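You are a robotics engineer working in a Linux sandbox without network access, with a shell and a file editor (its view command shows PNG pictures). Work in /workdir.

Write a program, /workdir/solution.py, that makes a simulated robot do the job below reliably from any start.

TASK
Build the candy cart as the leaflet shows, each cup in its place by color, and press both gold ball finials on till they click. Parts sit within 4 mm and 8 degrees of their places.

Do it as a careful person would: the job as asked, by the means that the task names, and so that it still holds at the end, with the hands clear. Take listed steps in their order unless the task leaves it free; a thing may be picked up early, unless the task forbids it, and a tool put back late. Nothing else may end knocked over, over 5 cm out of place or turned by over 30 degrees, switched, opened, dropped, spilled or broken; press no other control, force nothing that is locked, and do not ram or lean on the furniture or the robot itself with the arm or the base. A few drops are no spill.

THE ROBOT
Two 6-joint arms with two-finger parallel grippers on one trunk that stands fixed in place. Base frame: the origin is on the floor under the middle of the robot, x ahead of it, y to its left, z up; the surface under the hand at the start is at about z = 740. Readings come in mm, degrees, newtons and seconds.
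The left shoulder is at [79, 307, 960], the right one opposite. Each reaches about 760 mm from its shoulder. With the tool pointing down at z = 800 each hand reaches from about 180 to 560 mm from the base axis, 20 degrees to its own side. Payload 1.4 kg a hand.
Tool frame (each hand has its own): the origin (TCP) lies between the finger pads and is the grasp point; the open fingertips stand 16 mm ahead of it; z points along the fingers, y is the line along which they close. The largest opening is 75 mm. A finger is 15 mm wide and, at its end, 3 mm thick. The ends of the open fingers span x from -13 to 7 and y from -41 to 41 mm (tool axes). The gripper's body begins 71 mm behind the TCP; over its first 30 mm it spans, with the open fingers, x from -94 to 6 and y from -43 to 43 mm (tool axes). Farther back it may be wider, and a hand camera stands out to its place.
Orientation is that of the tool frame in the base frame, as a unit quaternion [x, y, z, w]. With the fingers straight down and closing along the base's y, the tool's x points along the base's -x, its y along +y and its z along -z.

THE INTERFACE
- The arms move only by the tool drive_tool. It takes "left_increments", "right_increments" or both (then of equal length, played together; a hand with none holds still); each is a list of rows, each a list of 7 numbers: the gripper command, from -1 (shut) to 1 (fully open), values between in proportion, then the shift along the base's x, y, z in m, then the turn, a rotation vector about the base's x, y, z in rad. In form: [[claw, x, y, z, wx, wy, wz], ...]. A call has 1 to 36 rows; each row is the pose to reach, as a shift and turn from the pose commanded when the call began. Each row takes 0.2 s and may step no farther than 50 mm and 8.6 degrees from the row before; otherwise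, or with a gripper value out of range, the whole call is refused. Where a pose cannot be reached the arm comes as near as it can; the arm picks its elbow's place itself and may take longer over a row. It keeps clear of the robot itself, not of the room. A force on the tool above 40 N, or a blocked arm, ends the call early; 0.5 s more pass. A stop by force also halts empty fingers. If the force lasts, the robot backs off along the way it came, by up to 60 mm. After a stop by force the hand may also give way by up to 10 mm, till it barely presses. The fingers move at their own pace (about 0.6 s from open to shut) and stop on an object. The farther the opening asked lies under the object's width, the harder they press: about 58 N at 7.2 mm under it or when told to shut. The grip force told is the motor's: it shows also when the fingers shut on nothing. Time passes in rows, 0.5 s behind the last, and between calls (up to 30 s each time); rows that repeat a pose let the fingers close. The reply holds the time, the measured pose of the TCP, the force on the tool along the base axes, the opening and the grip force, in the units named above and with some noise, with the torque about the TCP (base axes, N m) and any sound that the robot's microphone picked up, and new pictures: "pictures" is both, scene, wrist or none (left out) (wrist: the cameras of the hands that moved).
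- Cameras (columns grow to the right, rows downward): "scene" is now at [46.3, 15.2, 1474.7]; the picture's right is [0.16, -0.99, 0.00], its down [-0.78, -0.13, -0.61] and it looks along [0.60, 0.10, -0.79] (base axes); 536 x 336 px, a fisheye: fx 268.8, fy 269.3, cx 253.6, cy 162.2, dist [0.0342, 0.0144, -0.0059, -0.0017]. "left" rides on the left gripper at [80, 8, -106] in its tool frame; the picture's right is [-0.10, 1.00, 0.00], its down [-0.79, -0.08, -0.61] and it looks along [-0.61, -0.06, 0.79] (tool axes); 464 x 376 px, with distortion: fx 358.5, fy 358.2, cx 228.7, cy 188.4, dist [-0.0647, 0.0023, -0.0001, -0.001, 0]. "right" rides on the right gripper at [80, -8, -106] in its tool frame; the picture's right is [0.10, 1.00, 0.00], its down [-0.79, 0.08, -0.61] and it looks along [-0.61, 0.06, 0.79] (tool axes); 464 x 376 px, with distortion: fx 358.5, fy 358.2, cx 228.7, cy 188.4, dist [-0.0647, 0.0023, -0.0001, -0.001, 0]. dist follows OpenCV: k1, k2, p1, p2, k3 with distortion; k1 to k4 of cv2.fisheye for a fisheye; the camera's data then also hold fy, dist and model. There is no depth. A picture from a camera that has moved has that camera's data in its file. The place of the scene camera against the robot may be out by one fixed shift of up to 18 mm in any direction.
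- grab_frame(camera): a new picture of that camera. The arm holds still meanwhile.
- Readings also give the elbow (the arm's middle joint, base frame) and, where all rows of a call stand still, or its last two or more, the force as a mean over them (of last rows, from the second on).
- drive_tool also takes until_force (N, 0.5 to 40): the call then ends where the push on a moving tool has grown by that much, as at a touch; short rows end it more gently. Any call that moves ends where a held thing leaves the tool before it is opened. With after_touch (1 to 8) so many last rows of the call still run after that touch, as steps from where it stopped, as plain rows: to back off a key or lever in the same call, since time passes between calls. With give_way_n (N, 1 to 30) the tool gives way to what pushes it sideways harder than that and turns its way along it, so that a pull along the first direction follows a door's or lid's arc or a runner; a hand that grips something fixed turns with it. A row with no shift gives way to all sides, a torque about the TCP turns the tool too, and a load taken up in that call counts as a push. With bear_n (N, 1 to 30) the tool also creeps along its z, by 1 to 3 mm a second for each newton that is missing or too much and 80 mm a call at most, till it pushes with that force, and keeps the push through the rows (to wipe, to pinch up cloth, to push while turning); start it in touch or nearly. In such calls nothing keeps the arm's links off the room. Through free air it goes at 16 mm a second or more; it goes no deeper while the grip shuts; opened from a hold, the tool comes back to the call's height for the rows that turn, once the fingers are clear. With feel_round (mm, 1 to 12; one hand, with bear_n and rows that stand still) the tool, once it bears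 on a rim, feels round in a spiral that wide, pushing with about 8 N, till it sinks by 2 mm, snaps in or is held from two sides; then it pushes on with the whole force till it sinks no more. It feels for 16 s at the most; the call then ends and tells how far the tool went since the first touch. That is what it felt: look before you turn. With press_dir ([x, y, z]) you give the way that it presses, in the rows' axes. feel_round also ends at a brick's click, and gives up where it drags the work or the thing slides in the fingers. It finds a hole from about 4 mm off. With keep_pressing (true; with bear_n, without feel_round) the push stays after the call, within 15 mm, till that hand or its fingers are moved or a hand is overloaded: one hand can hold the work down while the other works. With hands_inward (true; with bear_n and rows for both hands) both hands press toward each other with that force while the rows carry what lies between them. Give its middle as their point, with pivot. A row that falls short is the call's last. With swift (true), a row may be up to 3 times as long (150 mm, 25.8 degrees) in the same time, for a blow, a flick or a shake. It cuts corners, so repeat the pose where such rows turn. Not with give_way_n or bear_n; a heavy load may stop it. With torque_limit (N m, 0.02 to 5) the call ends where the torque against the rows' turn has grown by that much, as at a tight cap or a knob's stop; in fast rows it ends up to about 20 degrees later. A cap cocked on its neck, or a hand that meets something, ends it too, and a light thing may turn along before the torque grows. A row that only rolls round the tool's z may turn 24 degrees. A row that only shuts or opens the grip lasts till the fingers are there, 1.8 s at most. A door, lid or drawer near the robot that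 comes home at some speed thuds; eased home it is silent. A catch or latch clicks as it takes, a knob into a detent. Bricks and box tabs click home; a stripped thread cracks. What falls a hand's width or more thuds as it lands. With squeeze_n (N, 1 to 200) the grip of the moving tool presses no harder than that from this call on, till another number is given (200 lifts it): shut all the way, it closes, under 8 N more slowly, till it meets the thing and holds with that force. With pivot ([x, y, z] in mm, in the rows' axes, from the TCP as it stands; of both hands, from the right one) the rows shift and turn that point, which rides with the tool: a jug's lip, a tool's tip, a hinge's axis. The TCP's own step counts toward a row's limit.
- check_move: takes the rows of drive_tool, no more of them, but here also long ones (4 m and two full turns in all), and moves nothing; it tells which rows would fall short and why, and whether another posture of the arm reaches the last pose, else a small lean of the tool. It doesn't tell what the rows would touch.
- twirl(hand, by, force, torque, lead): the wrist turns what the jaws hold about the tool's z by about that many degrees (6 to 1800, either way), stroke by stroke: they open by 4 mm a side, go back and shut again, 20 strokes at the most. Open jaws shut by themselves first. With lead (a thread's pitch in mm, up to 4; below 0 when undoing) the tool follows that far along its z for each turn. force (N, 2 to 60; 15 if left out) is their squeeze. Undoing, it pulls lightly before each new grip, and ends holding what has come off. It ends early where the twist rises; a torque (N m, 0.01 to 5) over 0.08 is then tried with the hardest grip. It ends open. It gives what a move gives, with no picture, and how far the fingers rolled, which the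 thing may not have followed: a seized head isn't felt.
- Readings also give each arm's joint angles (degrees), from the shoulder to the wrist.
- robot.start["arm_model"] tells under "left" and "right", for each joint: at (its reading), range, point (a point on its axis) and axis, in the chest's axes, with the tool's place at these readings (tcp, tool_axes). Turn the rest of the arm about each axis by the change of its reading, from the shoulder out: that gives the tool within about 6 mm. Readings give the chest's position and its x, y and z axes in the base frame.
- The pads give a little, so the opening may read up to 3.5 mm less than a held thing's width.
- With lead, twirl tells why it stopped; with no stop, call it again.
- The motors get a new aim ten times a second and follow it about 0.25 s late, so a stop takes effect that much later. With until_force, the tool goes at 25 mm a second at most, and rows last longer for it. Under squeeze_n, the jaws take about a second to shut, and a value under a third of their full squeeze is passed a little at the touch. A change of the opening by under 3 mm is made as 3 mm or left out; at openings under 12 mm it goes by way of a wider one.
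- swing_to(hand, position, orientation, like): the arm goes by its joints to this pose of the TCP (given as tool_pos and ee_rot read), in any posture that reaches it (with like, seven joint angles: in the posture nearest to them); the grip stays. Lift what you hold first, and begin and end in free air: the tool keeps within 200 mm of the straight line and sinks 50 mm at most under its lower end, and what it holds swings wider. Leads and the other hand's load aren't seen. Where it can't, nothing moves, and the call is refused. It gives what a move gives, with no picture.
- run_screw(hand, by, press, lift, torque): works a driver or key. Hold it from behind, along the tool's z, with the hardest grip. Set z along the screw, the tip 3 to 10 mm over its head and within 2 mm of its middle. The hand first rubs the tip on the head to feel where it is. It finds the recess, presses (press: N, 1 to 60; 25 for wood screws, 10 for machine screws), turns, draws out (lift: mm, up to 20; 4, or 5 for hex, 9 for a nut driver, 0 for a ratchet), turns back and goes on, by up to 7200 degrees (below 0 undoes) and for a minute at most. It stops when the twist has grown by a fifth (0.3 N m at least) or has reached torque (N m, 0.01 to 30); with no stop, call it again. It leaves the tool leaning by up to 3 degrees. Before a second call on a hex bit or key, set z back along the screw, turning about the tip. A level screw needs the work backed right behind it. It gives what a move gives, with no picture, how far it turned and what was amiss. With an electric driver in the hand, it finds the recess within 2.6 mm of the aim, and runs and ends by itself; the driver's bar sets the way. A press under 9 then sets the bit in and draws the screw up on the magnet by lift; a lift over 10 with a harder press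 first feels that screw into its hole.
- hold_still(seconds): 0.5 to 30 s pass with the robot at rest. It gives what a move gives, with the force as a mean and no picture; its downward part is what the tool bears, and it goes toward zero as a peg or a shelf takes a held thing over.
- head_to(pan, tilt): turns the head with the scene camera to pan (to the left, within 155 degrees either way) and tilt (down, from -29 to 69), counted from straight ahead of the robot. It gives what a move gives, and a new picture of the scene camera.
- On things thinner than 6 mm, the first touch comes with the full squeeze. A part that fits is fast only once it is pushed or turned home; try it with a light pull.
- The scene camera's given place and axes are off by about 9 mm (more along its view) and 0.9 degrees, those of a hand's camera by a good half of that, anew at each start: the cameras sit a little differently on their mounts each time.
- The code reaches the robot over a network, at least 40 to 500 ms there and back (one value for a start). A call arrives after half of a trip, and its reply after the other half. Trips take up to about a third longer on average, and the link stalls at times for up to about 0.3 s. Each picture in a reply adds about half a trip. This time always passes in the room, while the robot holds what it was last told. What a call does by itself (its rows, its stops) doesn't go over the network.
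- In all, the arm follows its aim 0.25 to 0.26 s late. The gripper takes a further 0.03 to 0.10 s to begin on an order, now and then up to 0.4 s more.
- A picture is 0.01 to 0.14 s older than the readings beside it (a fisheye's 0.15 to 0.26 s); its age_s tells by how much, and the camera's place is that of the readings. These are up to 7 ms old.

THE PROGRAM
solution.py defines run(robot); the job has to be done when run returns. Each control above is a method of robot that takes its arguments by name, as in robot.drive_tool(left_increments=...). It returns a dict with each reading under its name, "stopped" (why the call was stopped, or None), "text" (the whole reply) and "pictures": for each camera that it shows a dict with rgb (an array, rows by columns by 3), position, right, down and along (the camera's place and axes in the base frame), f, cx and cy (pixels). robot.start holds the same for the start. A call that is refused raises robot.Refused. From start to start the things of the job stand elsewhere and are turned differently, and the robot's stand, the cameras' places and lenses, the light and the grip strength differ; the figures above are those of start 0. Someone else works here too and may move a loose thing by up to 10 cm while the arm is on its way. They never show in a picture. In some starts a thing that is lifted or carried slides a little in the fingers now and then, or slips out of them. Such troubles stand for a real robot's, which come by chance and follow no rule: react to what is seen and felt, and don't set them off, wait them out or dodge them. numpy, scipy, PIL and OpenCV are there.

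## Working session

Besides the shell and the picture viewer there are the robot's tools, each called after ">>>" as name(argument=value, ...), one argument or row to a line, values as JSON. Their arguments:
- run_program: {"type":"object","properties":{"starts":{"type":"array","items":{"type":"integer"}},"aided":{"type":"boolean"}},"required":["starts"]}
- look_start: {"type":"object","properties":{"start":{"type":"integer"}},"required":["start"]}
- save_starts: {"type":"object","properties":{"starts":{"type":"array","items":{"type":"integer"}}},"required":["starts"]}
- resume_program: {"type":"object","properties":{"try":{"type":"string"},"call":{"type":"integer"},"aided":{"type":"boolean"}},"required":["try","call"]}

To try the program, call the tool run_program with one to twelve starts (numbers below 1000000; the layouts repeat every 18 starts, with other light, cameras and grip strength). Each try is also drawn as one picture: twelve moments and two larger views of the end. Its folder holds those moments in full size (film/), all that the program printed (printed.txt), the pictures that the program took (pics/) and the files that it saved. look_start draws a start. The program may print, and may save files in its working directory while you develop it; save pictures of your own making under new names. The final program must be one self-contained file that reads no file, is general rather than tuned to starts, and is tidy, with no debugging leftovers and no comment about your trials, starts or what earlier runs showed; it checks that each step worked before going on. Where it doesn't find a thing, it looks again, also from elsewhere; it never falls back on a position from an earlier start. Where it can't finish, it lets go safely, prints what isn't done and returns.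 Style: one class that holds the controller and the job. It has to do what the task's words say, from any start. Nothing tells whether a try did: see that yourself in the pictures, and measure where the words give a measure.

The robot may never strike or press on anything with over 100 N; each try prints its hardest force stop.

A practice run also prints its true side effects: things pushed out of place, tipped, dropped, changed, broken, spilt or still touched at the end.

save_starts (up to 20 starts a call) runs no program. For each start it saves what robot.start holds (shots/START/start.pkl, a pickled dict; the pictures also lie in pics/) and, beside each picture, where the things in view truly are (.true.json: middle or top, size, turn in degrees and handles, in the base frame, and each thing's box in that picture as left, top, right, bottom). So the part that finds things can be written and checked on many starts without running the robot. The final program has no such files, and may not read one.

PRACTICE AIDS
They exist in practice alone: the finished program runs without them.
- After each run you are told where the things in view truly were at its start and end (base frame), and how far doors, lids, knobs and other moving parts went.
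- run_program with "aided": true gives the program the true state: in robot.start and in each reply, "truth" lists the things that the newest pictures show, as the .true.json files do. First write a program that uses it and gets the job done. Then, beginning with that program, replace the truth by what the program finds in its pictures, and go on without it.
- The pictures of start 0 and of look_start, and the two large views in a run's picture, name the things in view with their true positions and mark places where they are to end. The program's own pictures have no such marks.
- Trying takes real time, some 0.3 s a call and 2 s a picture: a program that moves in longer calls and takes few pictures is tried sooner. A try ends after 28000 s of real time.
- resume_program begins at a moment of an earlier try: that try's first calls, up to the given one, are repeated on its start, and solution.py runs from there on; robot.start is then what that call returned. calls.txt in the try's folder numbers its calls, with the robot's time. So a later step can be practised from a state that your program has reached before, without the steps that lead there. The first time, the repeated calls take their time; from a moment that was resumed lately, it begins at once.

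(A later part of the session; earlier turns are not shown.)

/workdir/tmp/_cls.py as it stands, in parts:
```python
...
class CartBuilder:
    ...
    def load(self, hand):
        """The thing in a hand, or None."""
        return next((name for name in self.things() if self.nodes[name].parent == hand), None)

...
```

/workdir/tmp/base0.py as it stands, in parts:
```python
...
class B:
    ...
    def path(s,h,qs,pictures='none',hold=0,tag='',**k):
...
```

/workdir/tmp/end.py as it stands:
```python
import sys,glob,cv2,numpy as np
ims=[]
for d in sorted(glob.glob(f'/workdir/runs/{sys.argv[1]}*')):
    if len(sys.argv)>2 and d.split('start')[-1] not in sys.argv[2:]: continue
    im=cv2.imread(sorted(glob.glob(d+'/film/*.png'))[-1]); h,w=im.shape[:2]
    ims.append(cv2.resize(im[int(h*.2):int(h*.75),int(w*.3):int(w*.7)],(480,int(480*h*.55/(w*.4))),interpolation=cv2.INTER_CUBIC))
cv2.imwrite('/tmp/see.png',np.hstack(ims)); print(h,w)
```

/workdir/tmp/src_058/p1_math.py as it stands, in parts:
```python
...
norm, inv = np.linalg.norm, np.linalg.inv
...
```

View /workdir/runs/065_start150/film.png

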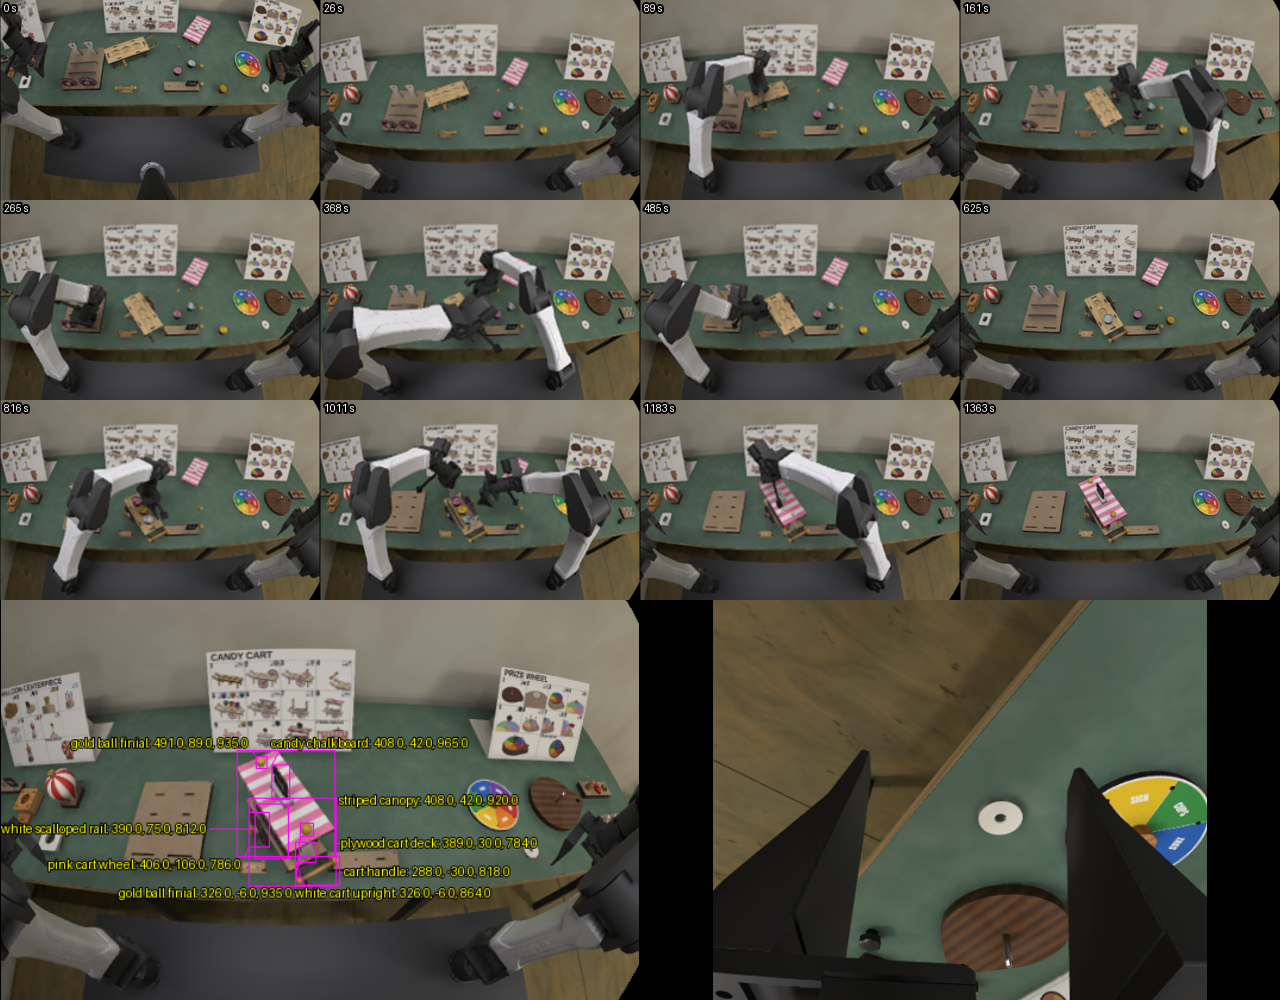

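View /workdir/runs/065_start152/film.png

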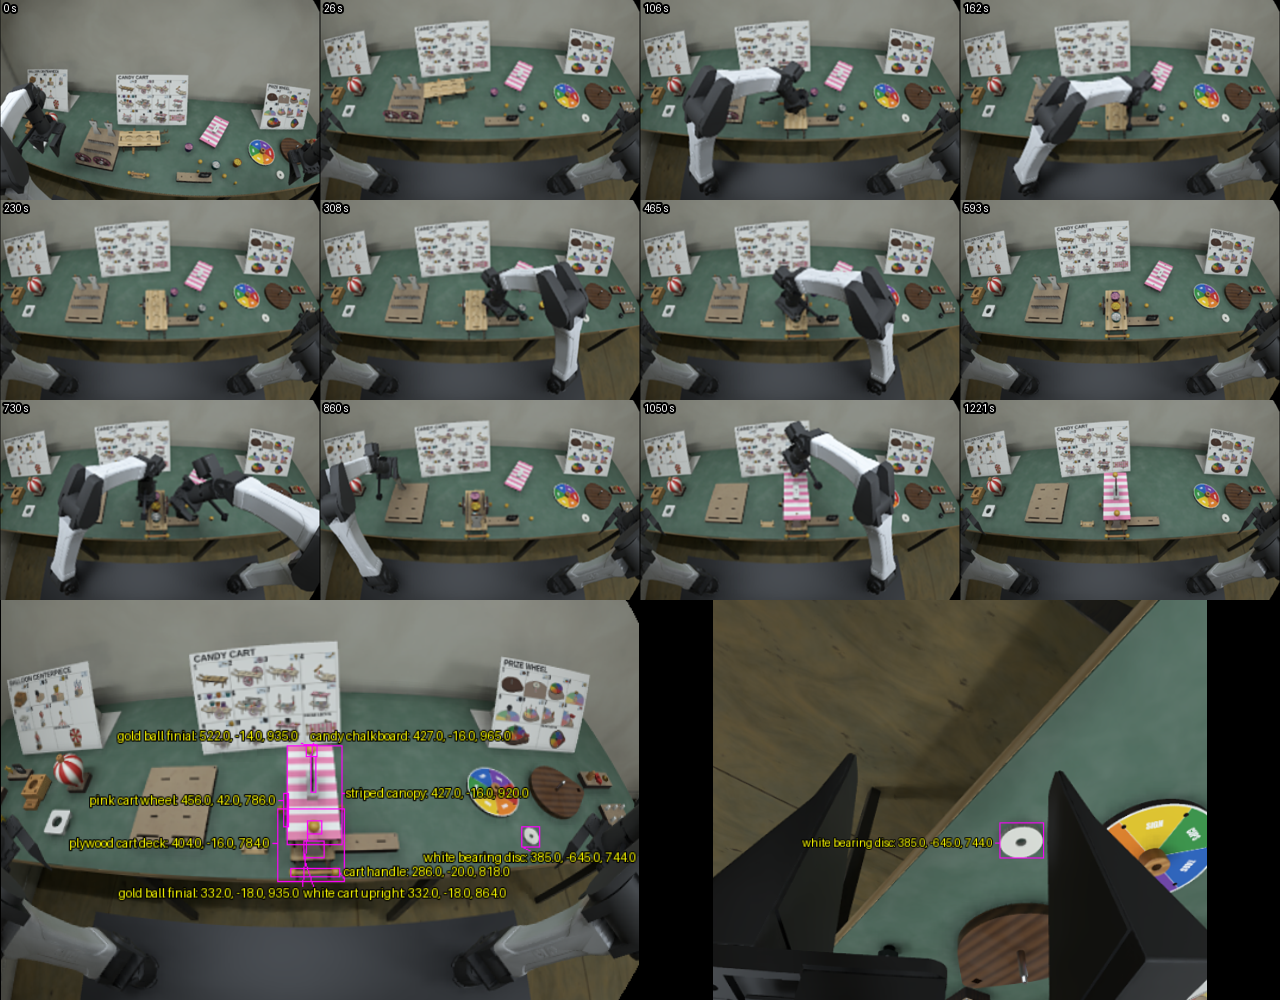

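```bash
cd /workdir/tmp; python3 end.py 065; cat pm.py; cat cams.py; head -5 ../runs/065_start152/calls.txt; tail -20 ../runs/065_start152/calls.txt; ls ../runs/065_start152/pics | tail -20; grep -n "held up" -B25 -A12 ../solution.py | head -120
```

```text
400 640
"""pm.py RUNDIR t0 t1 [step] : contact sheet of pictures by robot time"""
import sys,glob,cv2,numpy as np,json,os
d='/workdir/runs/'+sys.argv[1]; t0,t1=map(float,sys.argv[2:4]); step=int(sys.argv[4]) if len(sys.argv)>4 else 1
calls=[l.split() for l in open(d+'/calls.txt')]; g=[(int(c[0]),float(c[1])) for c in calls if c[3] in('grab_frame','head_to')]
fs=sorted((f for f in glob.glob(d+'/pics/*.png') if not os.path.basename(f).startswith('000')),key=lambda f:int(os.path.basename(f).split('_')[0]))
print(len(g),len(fs))
sel=[(c,t,f) for (c,t),f in zip(g,fs) if t0<=t<=t1][::step]
ims=[]
W,H=(310,251) if len(sel)>9 else (464,376); cols=5 if len(sel)>9 else 3
for c,t,f in sel[:25]:
    im=cv2.imread(f); im=im if 'scene' in f else np.ascontiguousarray(im[::-1,::-1]); im=cv2.resize(im,(W,H),interpolation=cv2.INTER_AREA); cv2.putText(im,f'{os.path.basename(f)[:-4]} c{c} t{t:.0f}',(4,14),0,0.45,(0,255,255),1); ims.append(im)
while len(ims)%cols: ims.append(ims[0]*0)
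cv2.imwrite('/tmp/see.png',np.vstack([np.hstack(ims[i:i+cols]) for i in range(0,len(ims),cols)]))
import sys,glob,json,os,numpy as np
from scipy.spatial.transform import Rotation
np.set_printoptions(precision=2,suppress=True)
d='/workdir/runs/'+sys.argv[1]; t0,t1=map(float,sys.argv[2:4])
calls=[l.split() for l in open(d+'/calls.txt')]; g=[(int(c[0]),float(c[1])) for c in calls if c[3] in('grab_frame','head_to')]
fs=sorted((f for f in glob.glob(d+'/pics/*.json') if not os.path.basename(f).startswith('000')),key=lambda f:int(os.path.basename(f).split('_')[0]))
for (c,t),f in zip(g,fs):
    if t0<=t<=t1 and 'scene' not in f:
        j=json.load(open(f)); s=1 if 'left' in f else -1
        C=np.array([[-0.10*s,1,0],[-0.79,-0.08*s,-0.61],[-0.61,-0.06*s,0.79]]).T; R=np.array([j['right'],j['down'],j['along']]).T@np.linalg.inv(C)
        print(os.path.basename(f),c,t,'cam',np.array(j['position']),'tcp',(np.array(j['position'])-R@[80,8*s,-106]).round(0),'z',R[:,2],'x',R[:,0])
1 2.9 s drive_tool
2 5.7 s drive_tool
3 7.0 s head_to
4 7.3 s grab_frame
5 8.8 s drive_tool
674 1173.4 s drive_tool
675 1174.7 s drive_tool
676 1175.9 s drive_tool
677 1176.0 s grab_frame
678 1177.7 s drive_tool
679 1179.3 s drive_tool
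680 1183.2 s drive_tool
681 1183.3 s grab_frame
682 1188.8 s drive_tool
683 1190.2 s drive_tool
684 1196.1 s drive_tool
685 1196.2 s grab_frame
686 1202.8 s drive_tool
687 1204.7 s drive_tool
688 1210.2 s drive_tool
689 1210.4 s grab_frame
690 1212.7 s drive_tool
691 1218.2 s drive_tool
692 1219.5 s drive_tool
693 1220.8 s drive_tool
703_right.json
703_right.png
706_right.json
706_right.png
713_right.json
713_right.png
715_right.json
715_right.png
718_right.json
718_right.png
724_right.json
724_right.png
728_right.json
728_right.png
732_right.json
732_right.png
736_left.json
736_left.png
740_right.json
740_right.png
1140-    def note(self, reply):
1141-        self.heard += reply.get("heard", "")
1142-        for hand, arm in self.arms.items():
1143-            self.track(hand, read_tool(reply, hand))
1144-            arm.width = reply[hand + "_width"]
1145-        return reply
1146-
1147-    def mounts(self, hand):
1148-        return [self.nodes[hand, k].frame for k in range(6)] + [self.nodes[hand].frame]
1149-
1150-    def postures(self, hand, tools):
1151-        return solve(self.arms[hand], self.mounts(hand), tools)
1152-
1153-    # ------------------------------------------------------------ moving an arm
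1154-
1155-    def divide(self, hand, postures, mm, degrees):
1156-        """The postures after the first, with more between them so that no step is longer than given."""
1157-        tools, fine = chain(self.arms[hand].mounts, postures)[:, 6], []
1158-        for k, (a, b) in enumerate(zip(postures, postures[1:])):
1159-            far, turned = gap(tools[k], tools[k + 1])
1160-            count = int(np.ceil(max(far / mm, turned / degrees, np.abs(b - a).max() / degrees, 0.1)))
1161-            fine += list(np.linspace(a, b, count + 1)[1:])
1162-        return fine
1163-
1164-    def send(self, hand, aims, **options):
1165:        """Commands joint angles row by row. Returns the last reply, and whether the arm was held up."""
1166-        arm = self.arms[hand]
1167-        aims = self.divide(hand, [arm.aim] + self.divide(hand, [arm.aim] + list(aims), 46, 8), 49, 8.5)
1168-        for first in range(0, len(aims), 36):
1169-            start, *tools = chain(arm.mounts, [arm.aim] + aims[first:first + 36])[:, 6]
1170-            rows = [[arm.opening / 37.5 - 1, *(tool - start)[:3, 3] / 1000, *turn_vector(tool @ inv(start))] for tool in tools]
1171-            reply = self.note(self.robot.drive_tool(**{hand + "_increments": rows}, pictures="none", **options))
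1172-            reply["halted"] = reply["stopped"] or any("out of reach" in key for key in reply)
1173-            arm.aim = arm.posture if reply["halted"] else aims[first:first + 36][-1]
1174-            if reply["halted"]:
1175-                break
1176-        return reply
1177-
--
1807-
1808-        stops = np.vstack([arm.posture, goal, vias[clear(vias)]])
1809-        lengths = norm((stops[:, None] - stops) * [1, 1, 1, 0.6, 0.5, 0.3], axis=2) + 5
1810-        checked = set()
1811-        while len(checked) < patience:
1812-            before, path = dijkstra(lengths, indices=0, return_predecessors=True)[1], [1]
1813-            if before[1] < 0:
1814-                break
1815-            while path[0]:
1816-                path.insert(0, before[path[0]])
1817-            for a, b in zip(path, path[1:]):
1818-                if (a, b) not in checked and not clear(np.array(self.divide(hand, stops[[a, b]], 12, 3))).all():
1819-                    lengths[a, b] = lengths[b, a] = np.inf
1820-                checked.add((a, b))
1821-            if np.isfinite(lengths[path[:-1], path[1:]]).all():
1822-                return stops[path[1:]]
1823-        return None
1824-
1825-    def go(self, hand, tool):
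1826-        """Takes the tool to a frame, round whatever is in the way."""
1827-        arm, ((goal,), (room,)) = self.arms[hand], self.postures(hand, tool)
1828-        for terms in ROUTES if room > 0 else ():
1829-            path = self.route(hand, goal, *terms)
1830-            if path is not None:
1831-                arm.trail = np.vstack([arm.trail, arm.posture, path])[-12:]
1832:                self.expect(not self.follow(hand, np.repeat(path, 2, axis=0))["halted"], f"the {hand} arm was held up")
1833-                return
1834-        self.mishaps[hand].append(tool)
1835-        self.expect(False, f"the {hand} arm has no free way")
1836-
1837-    # ------------------------------------------------------------ taking and leaving
1838-
1839-    def expect(self, condition, trouble):
1840-        if not condition:
1841-            raise RuntimeError(trouble)
1842-
1843-    def spot(self, hand, name):
1844-        """Looks at a thing that the hand is about to take."""
```

```bash
cd /workdir; grep -n "def inspect" -A48 solution.py; grep -n "def build" -A70 solution.py; grep -n "def run" -A30 solution.py
```

```text
2285:    def inspect(self):
2286-        """Looks at the cart from its sides, and notes the parts that have to be fitted again."""
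2287-        verdicts = {name: [] for name in self.seats}
2288-        for side, hand in enumerate(HANDS):
2289-            self.make_room(hand)
2290-            self.set_fingers(hand, 75)
2291-            if self.view_from_side(hand, self.where("deck") @ shift(z=50), 1 - 2 * side):
2292-                self.look(hand, "deck")
2293-                for name in self.shown(self.latest):
2294-                    verdicts.get(name, []).append(name not in self.doubted)
2295-        self.lost.update({name: self.where(name) for name, seen in verdicts.items() if seen and not any(seen)})
2296-        self.tidy_up()
2297-        self.check_seats()
2298-        self.note_seats()
2299-
2300-    def step(self):
2301-        """Does the next thing that is to be done, and tells whether there was one."""
2302-        if "deck" not in self.nodes:
2303-            self.survey()
2304-        self.tidy_up()
2305-        self.note_seats()
2306-        if not self.steps_left() or self.seats and self.troubles % 4 == 3:
2307-            self.inspect()
2308-        if not self.steps_left():
2309-            return False
2310-        for name in self.things():
2311-            self.nodes[name].kind = KINDS[name.split()[0]]
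2312-        if gap(self.site, self.where("deck"))[0] > 25:
2313-            self.move_deck()
2314-        else:
2315-            self.fit_part(*self.pairing(*self.steps_left()[0][1:], self.layout())[1][0])
2316-        self.note_seats()
2317-        return True
2318-
2319-    def build(self):
2320-        """Works till the cart stands or the troubles don't end; then frees the hands, and tells what is left."""
2321-        most = 0
2322-        while self.troubles < 10:
2323-            try:
2324-                if not self.step():
2325-                    break
2326-            except Exception as trouble:
2327-                print(trouble)
2328-                for hand in HANDS:
2329-                    self.mishaps[hand].append(self.where(hand))
2330-            self.troubles = 0 if len(self.seats) > most else self.troubles + 1
2331-            most = max(most, len(self.seats))
2332-        for hand in sorted(HANDS, key=lambda hand: hand not in self.ways) * 2:
2333-            with contextlib.suppress(Exception):
2319:    def build(self):
2320-        """Works till the cart stands or the troubles don't end; then frees the hands, and tells what is left."""
2321-        most = 0
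2322-        while self.troubles < 10:
2323-            try:
2324-                if not self.step():
2325-                    break
2326-            except Exception as trouble:
2327-                print(trouble)
2328-                for hand in HANDS:
2329-                    self.mishaps[hand].append(self.where(hand))
2330-            self.troubles = 0 if len(self.seats) > most else self.troubles + 1
2331-            most = max(most, len(self.seats))
2332-        for hand in sorted(HANDS, key=lambda hand: hand not in self.ways) * 2:
2333-            with contextlib.suppress(Exception):
2334-                if hand in self.ways:
2335-                    self.set_down(self.ways[hand])
2336-                self.park(hand)
2337-        left = [name for names in NAMES.values() for name in names if name not in self.seats]
2338-        print("Not fitted: " + ", ".join(left) if left else "The cart is built.")
2339-
2340-
2341-def run(robot):
2342-    CartBuilder(robot).build()
2341:def run(robot):
2342-    CartBuilder(robot).build()
```

View /tmp/see.png

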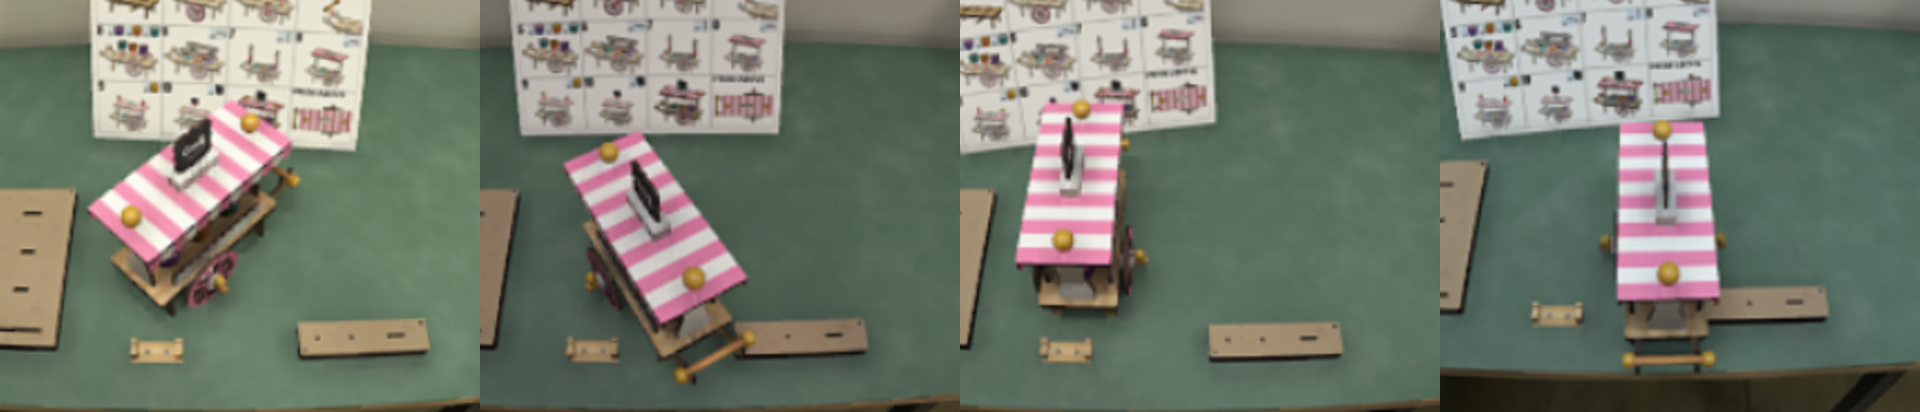

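```bash
cd /workdir; cat > tmp/sides.py <<'EOF'
import sys,glob,os,cv2,numpy as np
ims=[]
for d in sorted(sum((glob.glob(f'/workdir/runs/{p}*') for p in sys.argv[1:]),[])):
    fs=sorted((f for f in glob.glob(d+'/pics/*.png') if 'scene' not in f),key=lambda f:int(os.path.basename(f).split('_')[0]))[-2:]
    for f in fs:
        im=np.ascontiguousarray(cv2.imread(f)[::-1,::-1]); cv2.putText(im,d[-3:]+' '+os.path.basename(f),(4,14),0,0.5,(0,255,255),1); ims.append(im)
while len(ims)%4: ims.append(ims[0]*0)
cv2.imwrite('/tmp/see.png',np.vstack([np.hstack(ims[i:i+4]) for i in range(0,len(ims),4)]))
EOF
python3 tmp/sides.py 064 065
```

```text
(no output)
```

View /tmp/see.png

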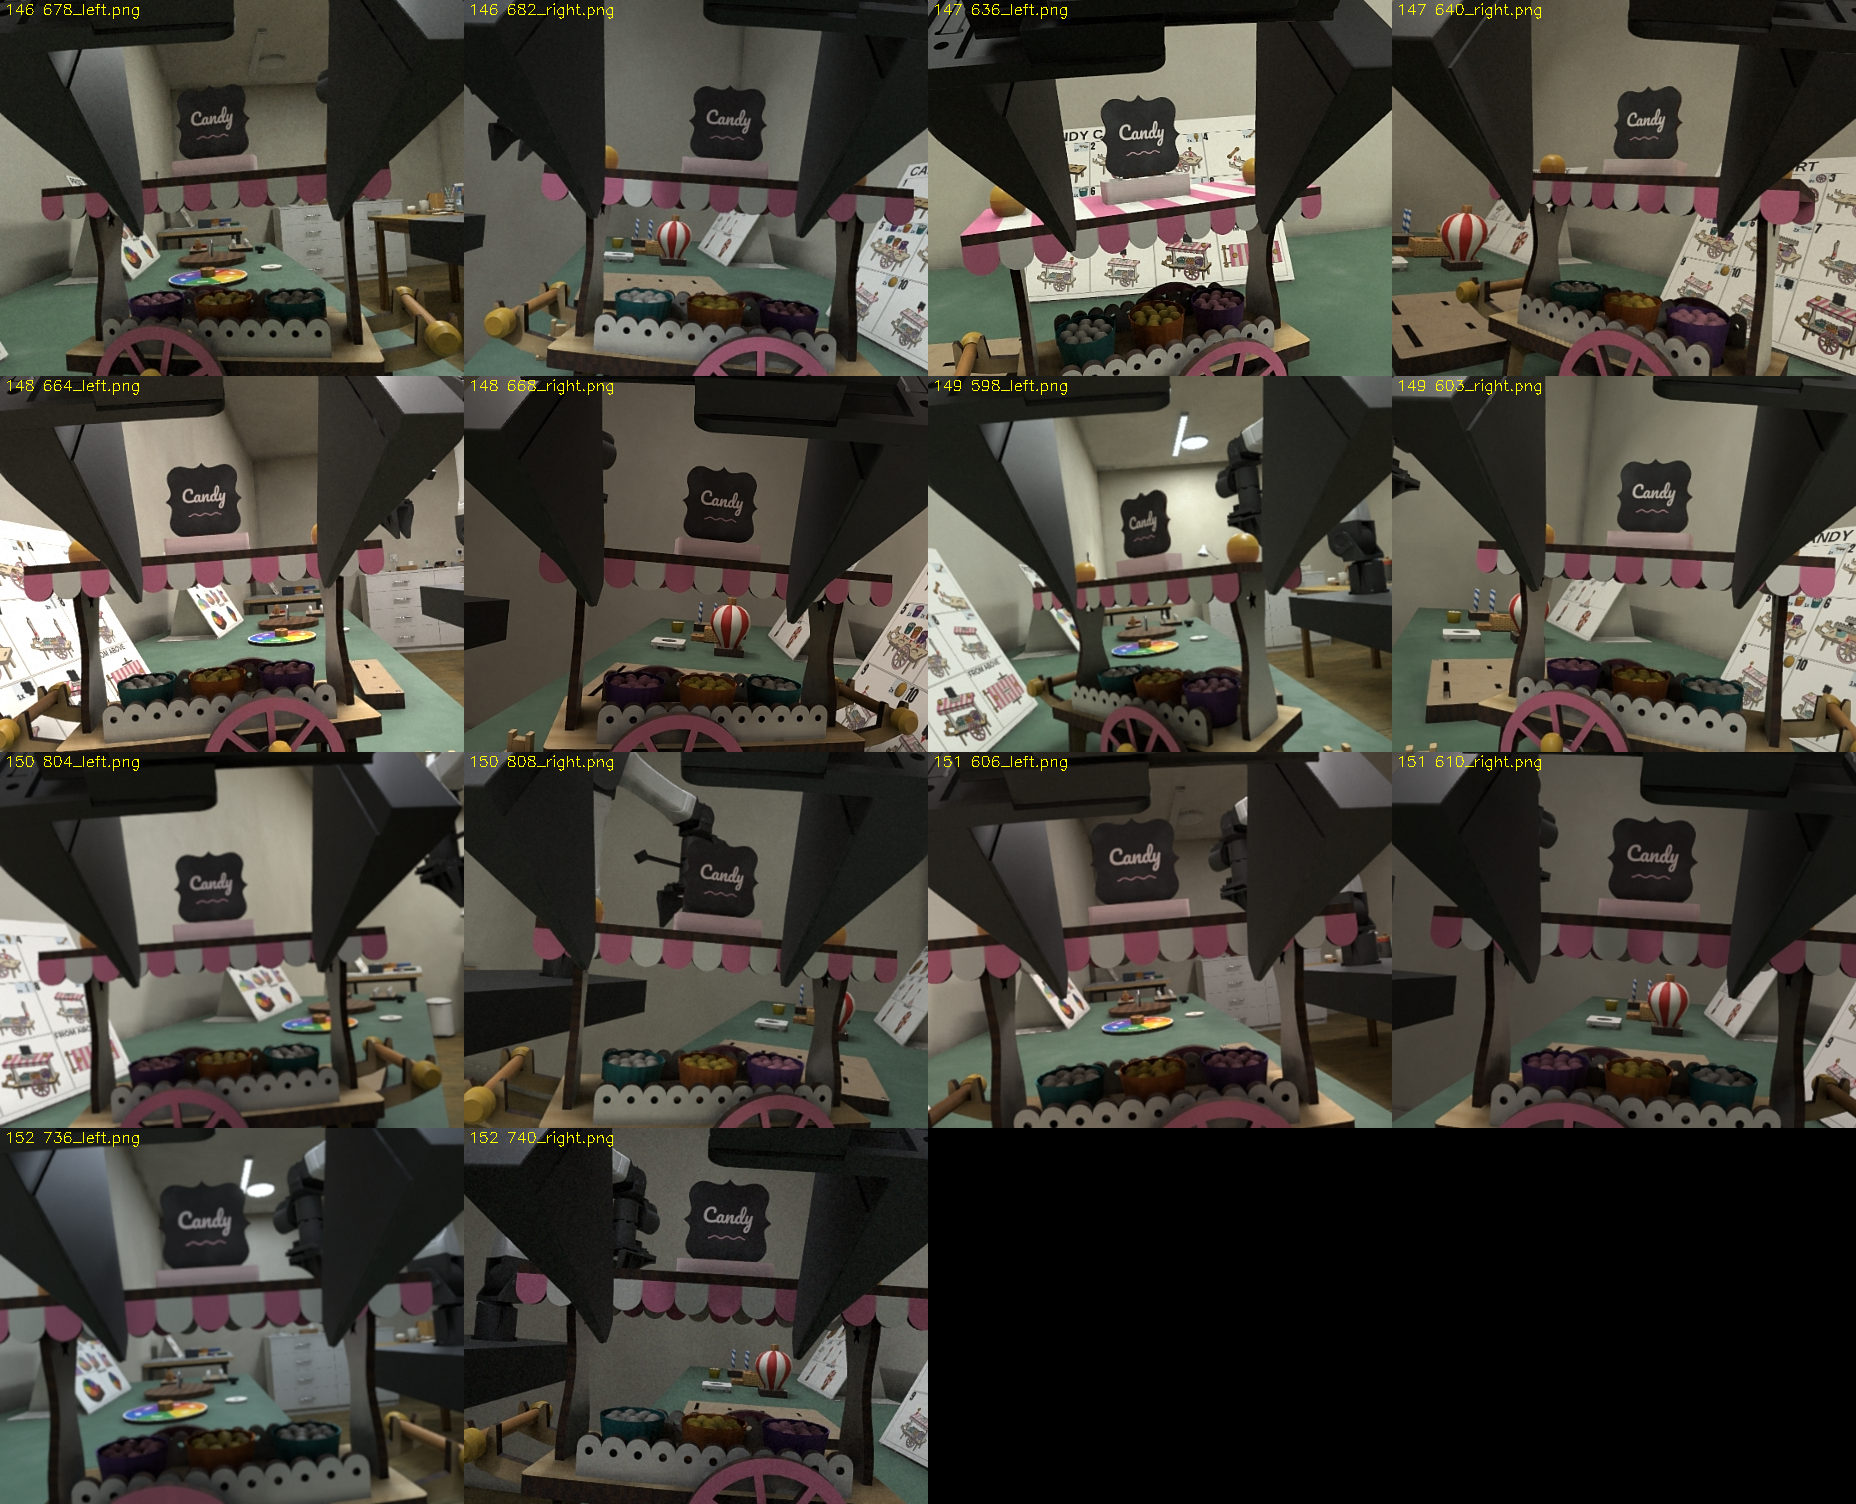

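```bash
cd /workdir; cat > tmp/pins.py <<'EOF'
import sys,glob,os,json,cv2,numpy as np
W={'064_start146':((553,-29),(524,-139)),'064_start147':((402,59),(512,89)),'064_start148':((474,97),(443,208)),'065_start149':((408,0),(488,82)),
   '065_start150':((406,106),(464,6)),'065_start151':((436,43),(438,157)),'065_start152':((458,-73),(456,42))}
if len(sys.argv)>1: W=eval(sys.argv[1])
rows=[]
for d,(a,b) in W.items():
    fs=sorted(glob.glob(f'/workdir/runs/{d}/pics/*.json'),key=lambda f:int(os.path.basename(f).split('_')[0])); fs=[f for f in fs if 'scene' not in f]
    row=[]
    for p,q in((a,b),(b,a)):
        p,q=np.array(p,float),np.array(q,float); out=(p-q)/np.linalg.norm(p-q); pin=np.r_[p+15*out,794]; c=[]
        for i,f in enumerate(fs):
            if i<0.42*len(fs): continue
            j=json.load(open(f)); v=pin-j['position']; x=np.array([j['right'],j['down'],j['along']])@v
            if x[2]<50: continue
            u=x[:2]/x[2]*358+[229,188]
            if 30<u[0]<434 and 25<u[1]<230 and -v[:2]@out>-25: c.append((i,f,u))
        c=[c[k] for k in np.linspace(0,len(c)-1,4).astype(int)] if c else []
        for i,f,u in c:
            im=cv2.copyMakeBorder(cv2.imread(f[:-5]+'.png'),90,90,90,90,0); x,y=u.astype(int); im=cv2.resize(im[y:y+180,x:x+180],(220,220)); cv2.putText(im,d[-3:]+' '+os.path.basename(f)[:-5],(4,14),0,0.45,(0,255,255),1); row.append(im)
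        row+=[np.zeros((220,220,3),np.uint8)]*(4-len(c))
    rows.append(np.hstack(row))
cv2.imwrite('/tmp/see.png',np.vstack(rows))
EOF
python3 tmp/pins.py
```

```text
(no output)
```

View /tmp/see.png

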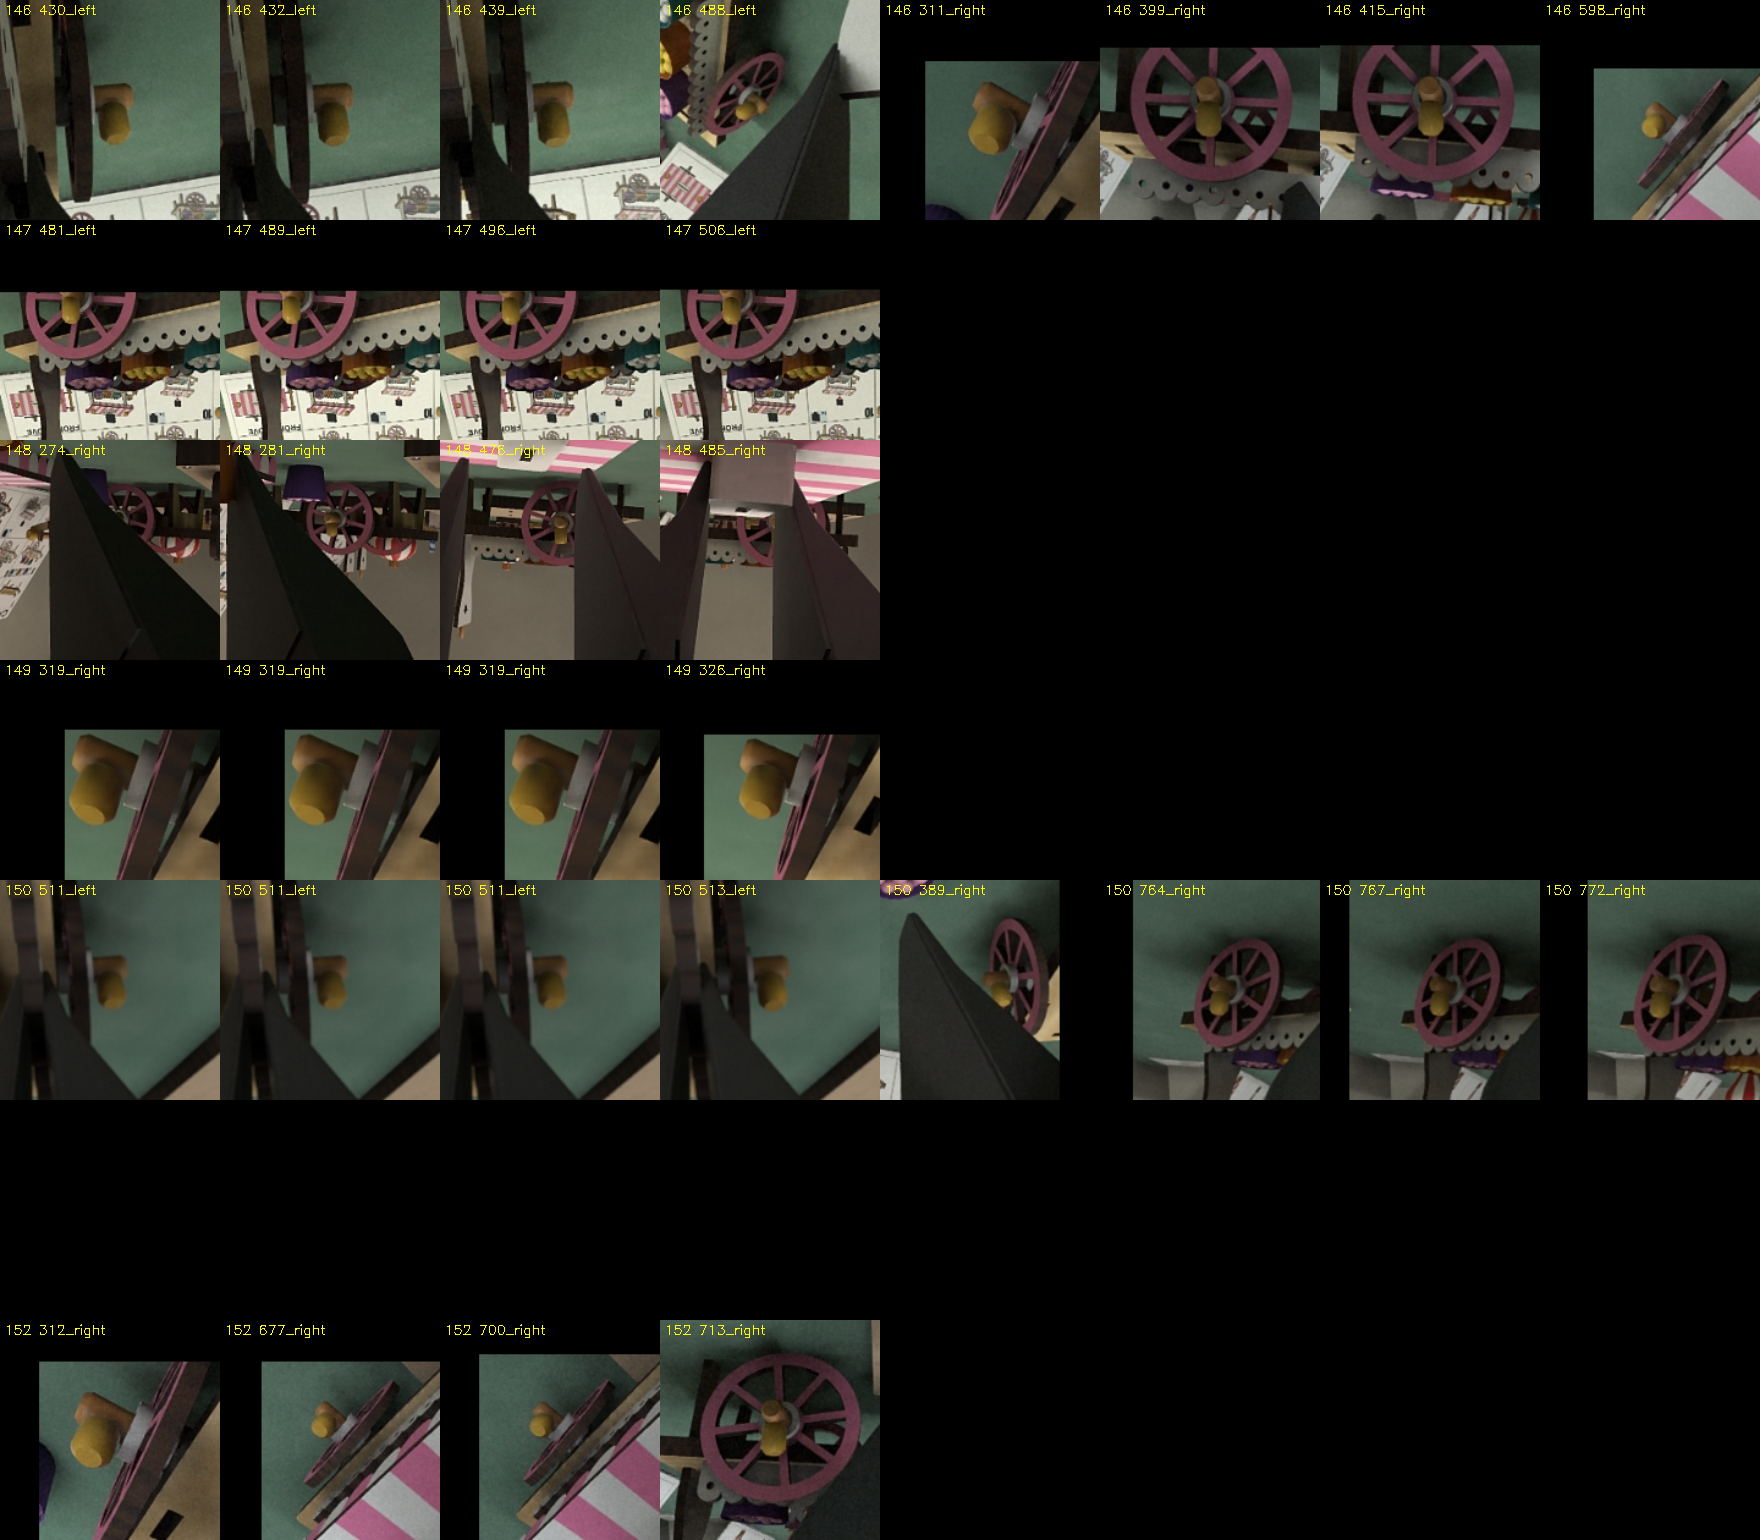

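```bash
cd /workdir; sed -i 's/0.42\*len(fs)/float(os.environ.get("F",0.42))*len(fs)/; s/25<u\[1\]<230 and -v\[:2\]@out>-25/5<u[1]<300 and -v[:2]@out>-float(os.environ.get("B",25)) and x[2]<260/; s/c=\[c\[k\] for k in np.linspace(0,len(c)-1,4).astype(int)\] if c else \[\]/c=c[-4:]/' tmp/pins.py; F=0.2 B=60 python3 tmp/pins.py "{'064_start147':((402,59),(512,89)),'065_start151':((436,43),(438,157)),'065_start152':((458,-73),(456,42))}"
```

```text
(no output)
```

View /tmp/see.png

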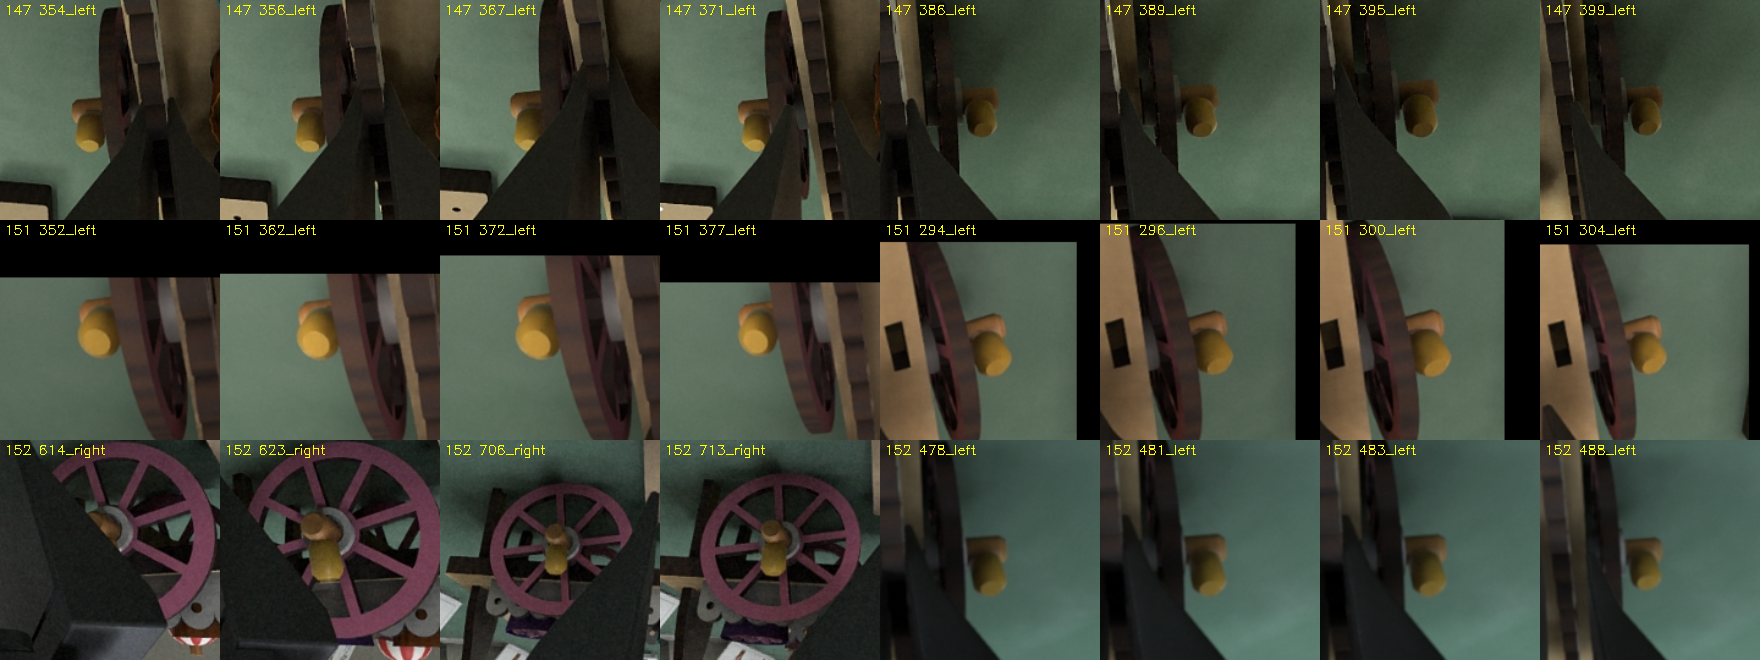

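>>> run_program(
  starts=[153,154,155],
)

```text
start 153: the program ran to its end; ended at 1314 s after 672 calls; force stops 0; side effects: none; picture: runs/066_start153/film.png
truly, at the start (base frame, mm): plywood cart deck middle [596.0, 60.0, 784.0], turned -103.0 degrees; pink cart wheel middle [395.0, 357.0, 791.0], turned -90.0 degrees; gold axle pin middle [635.0, -118.0, 754.0], turned 130.0 degrees; white scalloped rail middle [455.0, 305.0, 765.0], turned -90.0 degrees; white cart upright middle [580.0, 350.0, 817.0], turned -90.0 degrees; pink cart wheel middle [395.0, 253.0, 791.0], turned -90.0 degrees; gold axle pin middle [519.0, -215.0, 754.0], turned 156.0 degrees; white scalloped rail middle [515.0, 305.0, 765.0], turned -90.0 degrees; white cart upright middle [580.0, 260.0, 817.0], turned -90.0 degrees; teal candy cup middle [472.0, -241.0, 757.0], turned -177.0 degrees; orange candy cup middle [484.0, -363.0, 757.0], turned 59.0 degrees; purple candy cup middle [444.0, -160.0, 757.0], turned -25.0 degrees; striped canopy middle [601.0, -275.0, 759.0], turned -90.0 degrees; candy chalkboard middle [385.0, -237.0, 784.0], turned -90.0 degrees; cart handle middle [375.0, 70.0, 761.0], turned 0.0 degrees; gold ball finial middle [407.0, -401.0, 751.0], turned 39.0 degrees
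truly, at the end (base frame, mm): plywood cart deck middle [530.0, -27.0, 784.0], turned 164.0 degrees; pink cart wheel middle [495.0, 42.0, 786.0], turned 164.0 degrees; white scalloped rail middle [498.0, -58.0, 812.0], turned 164.0 degrees; white cart upright middle [600.0, -46.0, 864.0], turned -106.0 degrees; pink cart wheel middle [464.0, -68.0, 786.0], turned 165.0 degrees; gold axle pin middle [500.0, 57.0, 794.0], turned 61.0 degrees; white scalloped rail middle [519.0, 17.0, 812.0], turned 164.0 degrees; white cart upright middle [417.0, 5.0, 864.0], turned -106.0 degrees; teal candy cup middle [561.0, -35.0, 817.0], turned 177.0 degrees; orange candy cup middle [509.0, -21.0, 817.0], turned 41.0 degrees; purple candy cup middle [457.0, -5.0, 817.0], turned -30.0 degrees; striped canopy middle [509.0, -20.0, 920.0], turned -16.0 degrees; candy chalkboard middle [509.0, -20.0, 965.0], turned 164.0 degrees; cart handle middle [643.0, -59.0, 818.0], turned -16.0 degrees; gold ball finial middle [600.0, -46.0, 935.0], turned 37.0 degrees; gold ball finial middle [417.0, 5.0, 935.0], turned -91.0 degrees
The cart is built.

start 154: the program ran to its end; ended at 1099 s after 649 calls; force stops 0; side effects: none; picture: runs/066_start154/film.png
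truly, at the start (base frame, mm): plywood cart deck middle [518.0, 128.0, 784.0], turned -178.0 degrees; pink cart wheel middle [345.0, 407.0, 791.0], turned -90.0 degrees; gold axle pin middle [316.0, 0.0, 754.0], turned 72.0 degrees; white scalloped rail middle [405.0, 355.0, 765.0], turned -90.0 degrees; white cart upright middle [530.0, 400.0, 817.0], turned -90.0 degrees; pink cart wheel middle [345.0, 303.0, 791.0], turned -90.0 degrees; white scalloped rail middle [465.0, 355.0, 765.0], turned -90.0 degrees; white cart upright middle [530.0, 310.0, 817.0], turned -90.0 degrees; teal candy cup middle [410.0, -222.0, 757.0], turned -99.0 degrees; orange candy cup middle [540.0, -411.0, 757.0], turned -89.0 degrees; purple candy cup middle [413.0, -112.0, 757.0], turned -115.0 degrees; striped canopy middle [621.0, -252.0, 759.0], turned 11.0 degrees; candy chalkboard middle [335.0, -187.0, 784.0], turned -90.0 degrees; cart handle middle [325.0, 120.0, 761.0], turned 0.0 degrees; gold ball finial middle [426.0, -327.0, 751.0], turned -119.0 degrees; gold ball finial middle [434.0, -397.0, 751.0], turned 176.0 degrees
truly, at the end (base frame, mm): plywood cart deck middle [465.0, 73.0, 784.0], turned -149.0 degrees; pink cart wheel middle [390.0, 95.0, 786.0], turned -150.0 degrees; gold axle pin middle [382.0, 108.0, 794.0], turned 57.0 degrees; white scalloped rail middle [425.0, 95.0, 812.0], turned -149.0 degrees; white cart upright middle [527.0, 110.0, 864.0], turned -58.0 degrees; pink cart wheel middle [449.0, -3.0, 786.0], turned -148.0 degrees; white scalloped rail middle [466.0, 28.0, 812.0], turned -149.0 degrees; white cart upright middle [364.0, 12.0, 864.0], turned -59.0 degrees; teal candy cup middle [492.0, 89.0, 817.0], turned -127.0 degrees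; orange candy cup middle [446.0, 62.0, 817.0], turned -27.0 degrees; purple candy cup middle [398.0, 34.0, 817.0], turned -131.0 degrees; striped canopy middle [445.0, 61.0, 920.0], turned 31.0 degrees; candy chalkboard middle [445.0, 61.0, 965.0], turned -149.0 degrees; cart handle middle [565.0, 134.0, 818.0], turned 31.0 degrees; gold ball finial middle [364.0, 12.0, 935.0], turned -74.0 degrees; gold ball finial middle [527.0, 110.0, 935.0], turned -47.0 degrees
The cart is built.

start 155: the program ran to its end; ended at 1247 s after 657 calls; force stops 0; side effects: none; picture: runs/066_start155/film.png
truly, at the start (base frame, mm): plywood cart deck middle [461.0, 125.0, 784.0], turned 88.0 degrees; pink cart wheel middle [345.0, 407.0, 791.0], turned -90.0 degrees; gold axle pin middle [373.0, -303.0, 754.0], turned 91.0 degrees; white scalloped rail middle [405.0, 355.0, 765.0], turned -90.0 degrees; white cart upright middle [530.0, 400.0, 817.0], turned -90.0 degrees; pink cart wheel middle [345.0, 303.0, 791.0], turned -90.0 degrees; gold axle pin middle [404.0, -382.0, 754.0], turned -86.0 degrees; white scalloped rail middle [465.0, 355.0, 765.0], turned -90.0 degrees; white cart upright middle [530.0, 310.0, 817.0], turned -90.0 degrees; teal candy cup middle [500.0, -264.0, 757.0], turned 90.0 degrees; orange candy cup middle [418.0, -331.0, 757.0], turned -177.0 degrees; purple candy cup middle [387.0, -99.0, 757.0], turned -46.0 degrees; striped canopy middle [604.0, -258.0, 759.0], turned 83.0 degrees; candy chalkboard middle [335.0, -187.0, 784.0], turned -90.0 degrees; cart handle middle [325.0, 120.0, 761.0], turned 0.0 degrees; gold ball finial middle [391.0, -208.0, 751.0], turned 168.0 degrees
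truly, at the end (base frame, mm): plywood cart deck middle [380.0, 18.0, 784.0], turned 19.0 degrees; pink cart wheel middle [412.0, 89.0, 786.0], turned 19.0 degrees; white scalloped rail middle [415.0, -12.0, 812.0], turned -161.0 degrees; white cart upright middle [492.0, 56.0, 864.0], turned 109.0 degrees; pink cart wheel middle [449.0, -20.0, 786.0], turned -161.0 degrees; white scalloped rail middle [390.0, 62.0, 812.0], turned -161.0 degrees; white cart upright middle [311.0, -5.0, 864.0], turned -71.0 degrees; teal candy cup middle [350.0, 9.0, 817.0], turned 134.0 degrees; orange candy cup middle [402.0, 26.0, 817.0], turned -176.0 degrees; purple candy cup middle [454.0, 43.0, 817.0], turned -14.0 degrees; striped canopy middle [402.0, 25.0, 920.0], turned -162.0 degrees; candy chalkboard middle [401.0, 25.0, 965.0], turned -162.0 degrees; cart handle middle [268.0, -21.0, 818.0], turned 19.0 degrees; gold ball finial middle [492.0, 56.0, 935.0], turned 143.0 degrees; gold ball finial middle [311.0, -5.0, 935.0], turned -54.0 degrees; white bearing disc middle [335.0, -645.0, 744.0], turned -90.0 degrees
The cart is built.
```

```bash
cd /workdir; python3 tmp/sides.py 066; cp /tmp/see.png /tmp/see_sides.png; (cd tmp; python3 end.py 066); cp /tmp/see.png /tmp/see_end.png; F=0.2 B=60 python3 tmp/pins.py "{'066_start153':((495,42),(464,-68)),'066_start154':((390,95),(449,-3)),'066_start155':((412,89),(449,-20))}"; for d in runs/06[456]_*; do cmp $d/solution.py solution.py && echo same $d; done; grep -n "click" solution.py; grep -nE "open\(|pickle|truth|import " solution.py
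```

```text
400 640
same runs/064_start146
same runs/064_start147
same runs/064_start148
same runs/065_start149
same runs/065_start150
same runs/065_start151
same runs/065_start152
same runs/066_start153
same runs/066_start154
same runs/066_start155
4:the parts are fitted in the leaflet's order, and each step is checked by sight, by the fingers' opening or by its click.
1049:        self.clicked, self.heard, self.site, self.troubles = set(), "", AWAY, 0
2027:        self.clicked.discard(name)
2050:        """Tells whether the thing that is being fitted is a ball that has clicked."""
2051:        if name in NAMES["ball"] and any(sound in self.heard for sound in ("snap", "click")):
2052:            self.clicked.add(name)
2053:        return name in self.clicked
2056:        """Presses the thing in the hand straight down, harder and harder, till it clicks or the hardest push shows that it is home.
2073:            self.clicked.add(way.name)
2121:                if name not in self.seats and name not in self.lost and self.sits(name, place) and (part != "ball" or name in self.clicked):
6:import collections
7:import contextlib
8:import copy
9:import functools
10:import itertools
11:from types import SimpleNamespace
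13:import cv2
14:import numpy as np
15:from scipy.linalg import block_diag
16:from scipy.ndimage import distance_transform_edt
17:from scipy.sparse import coo_matrix
18:from scipy.sparse.csgraph import connected_components, dijkstra
19:from scipy.spatial import ConvexHull
20:from scipy.spatial.transform import Rotation
```

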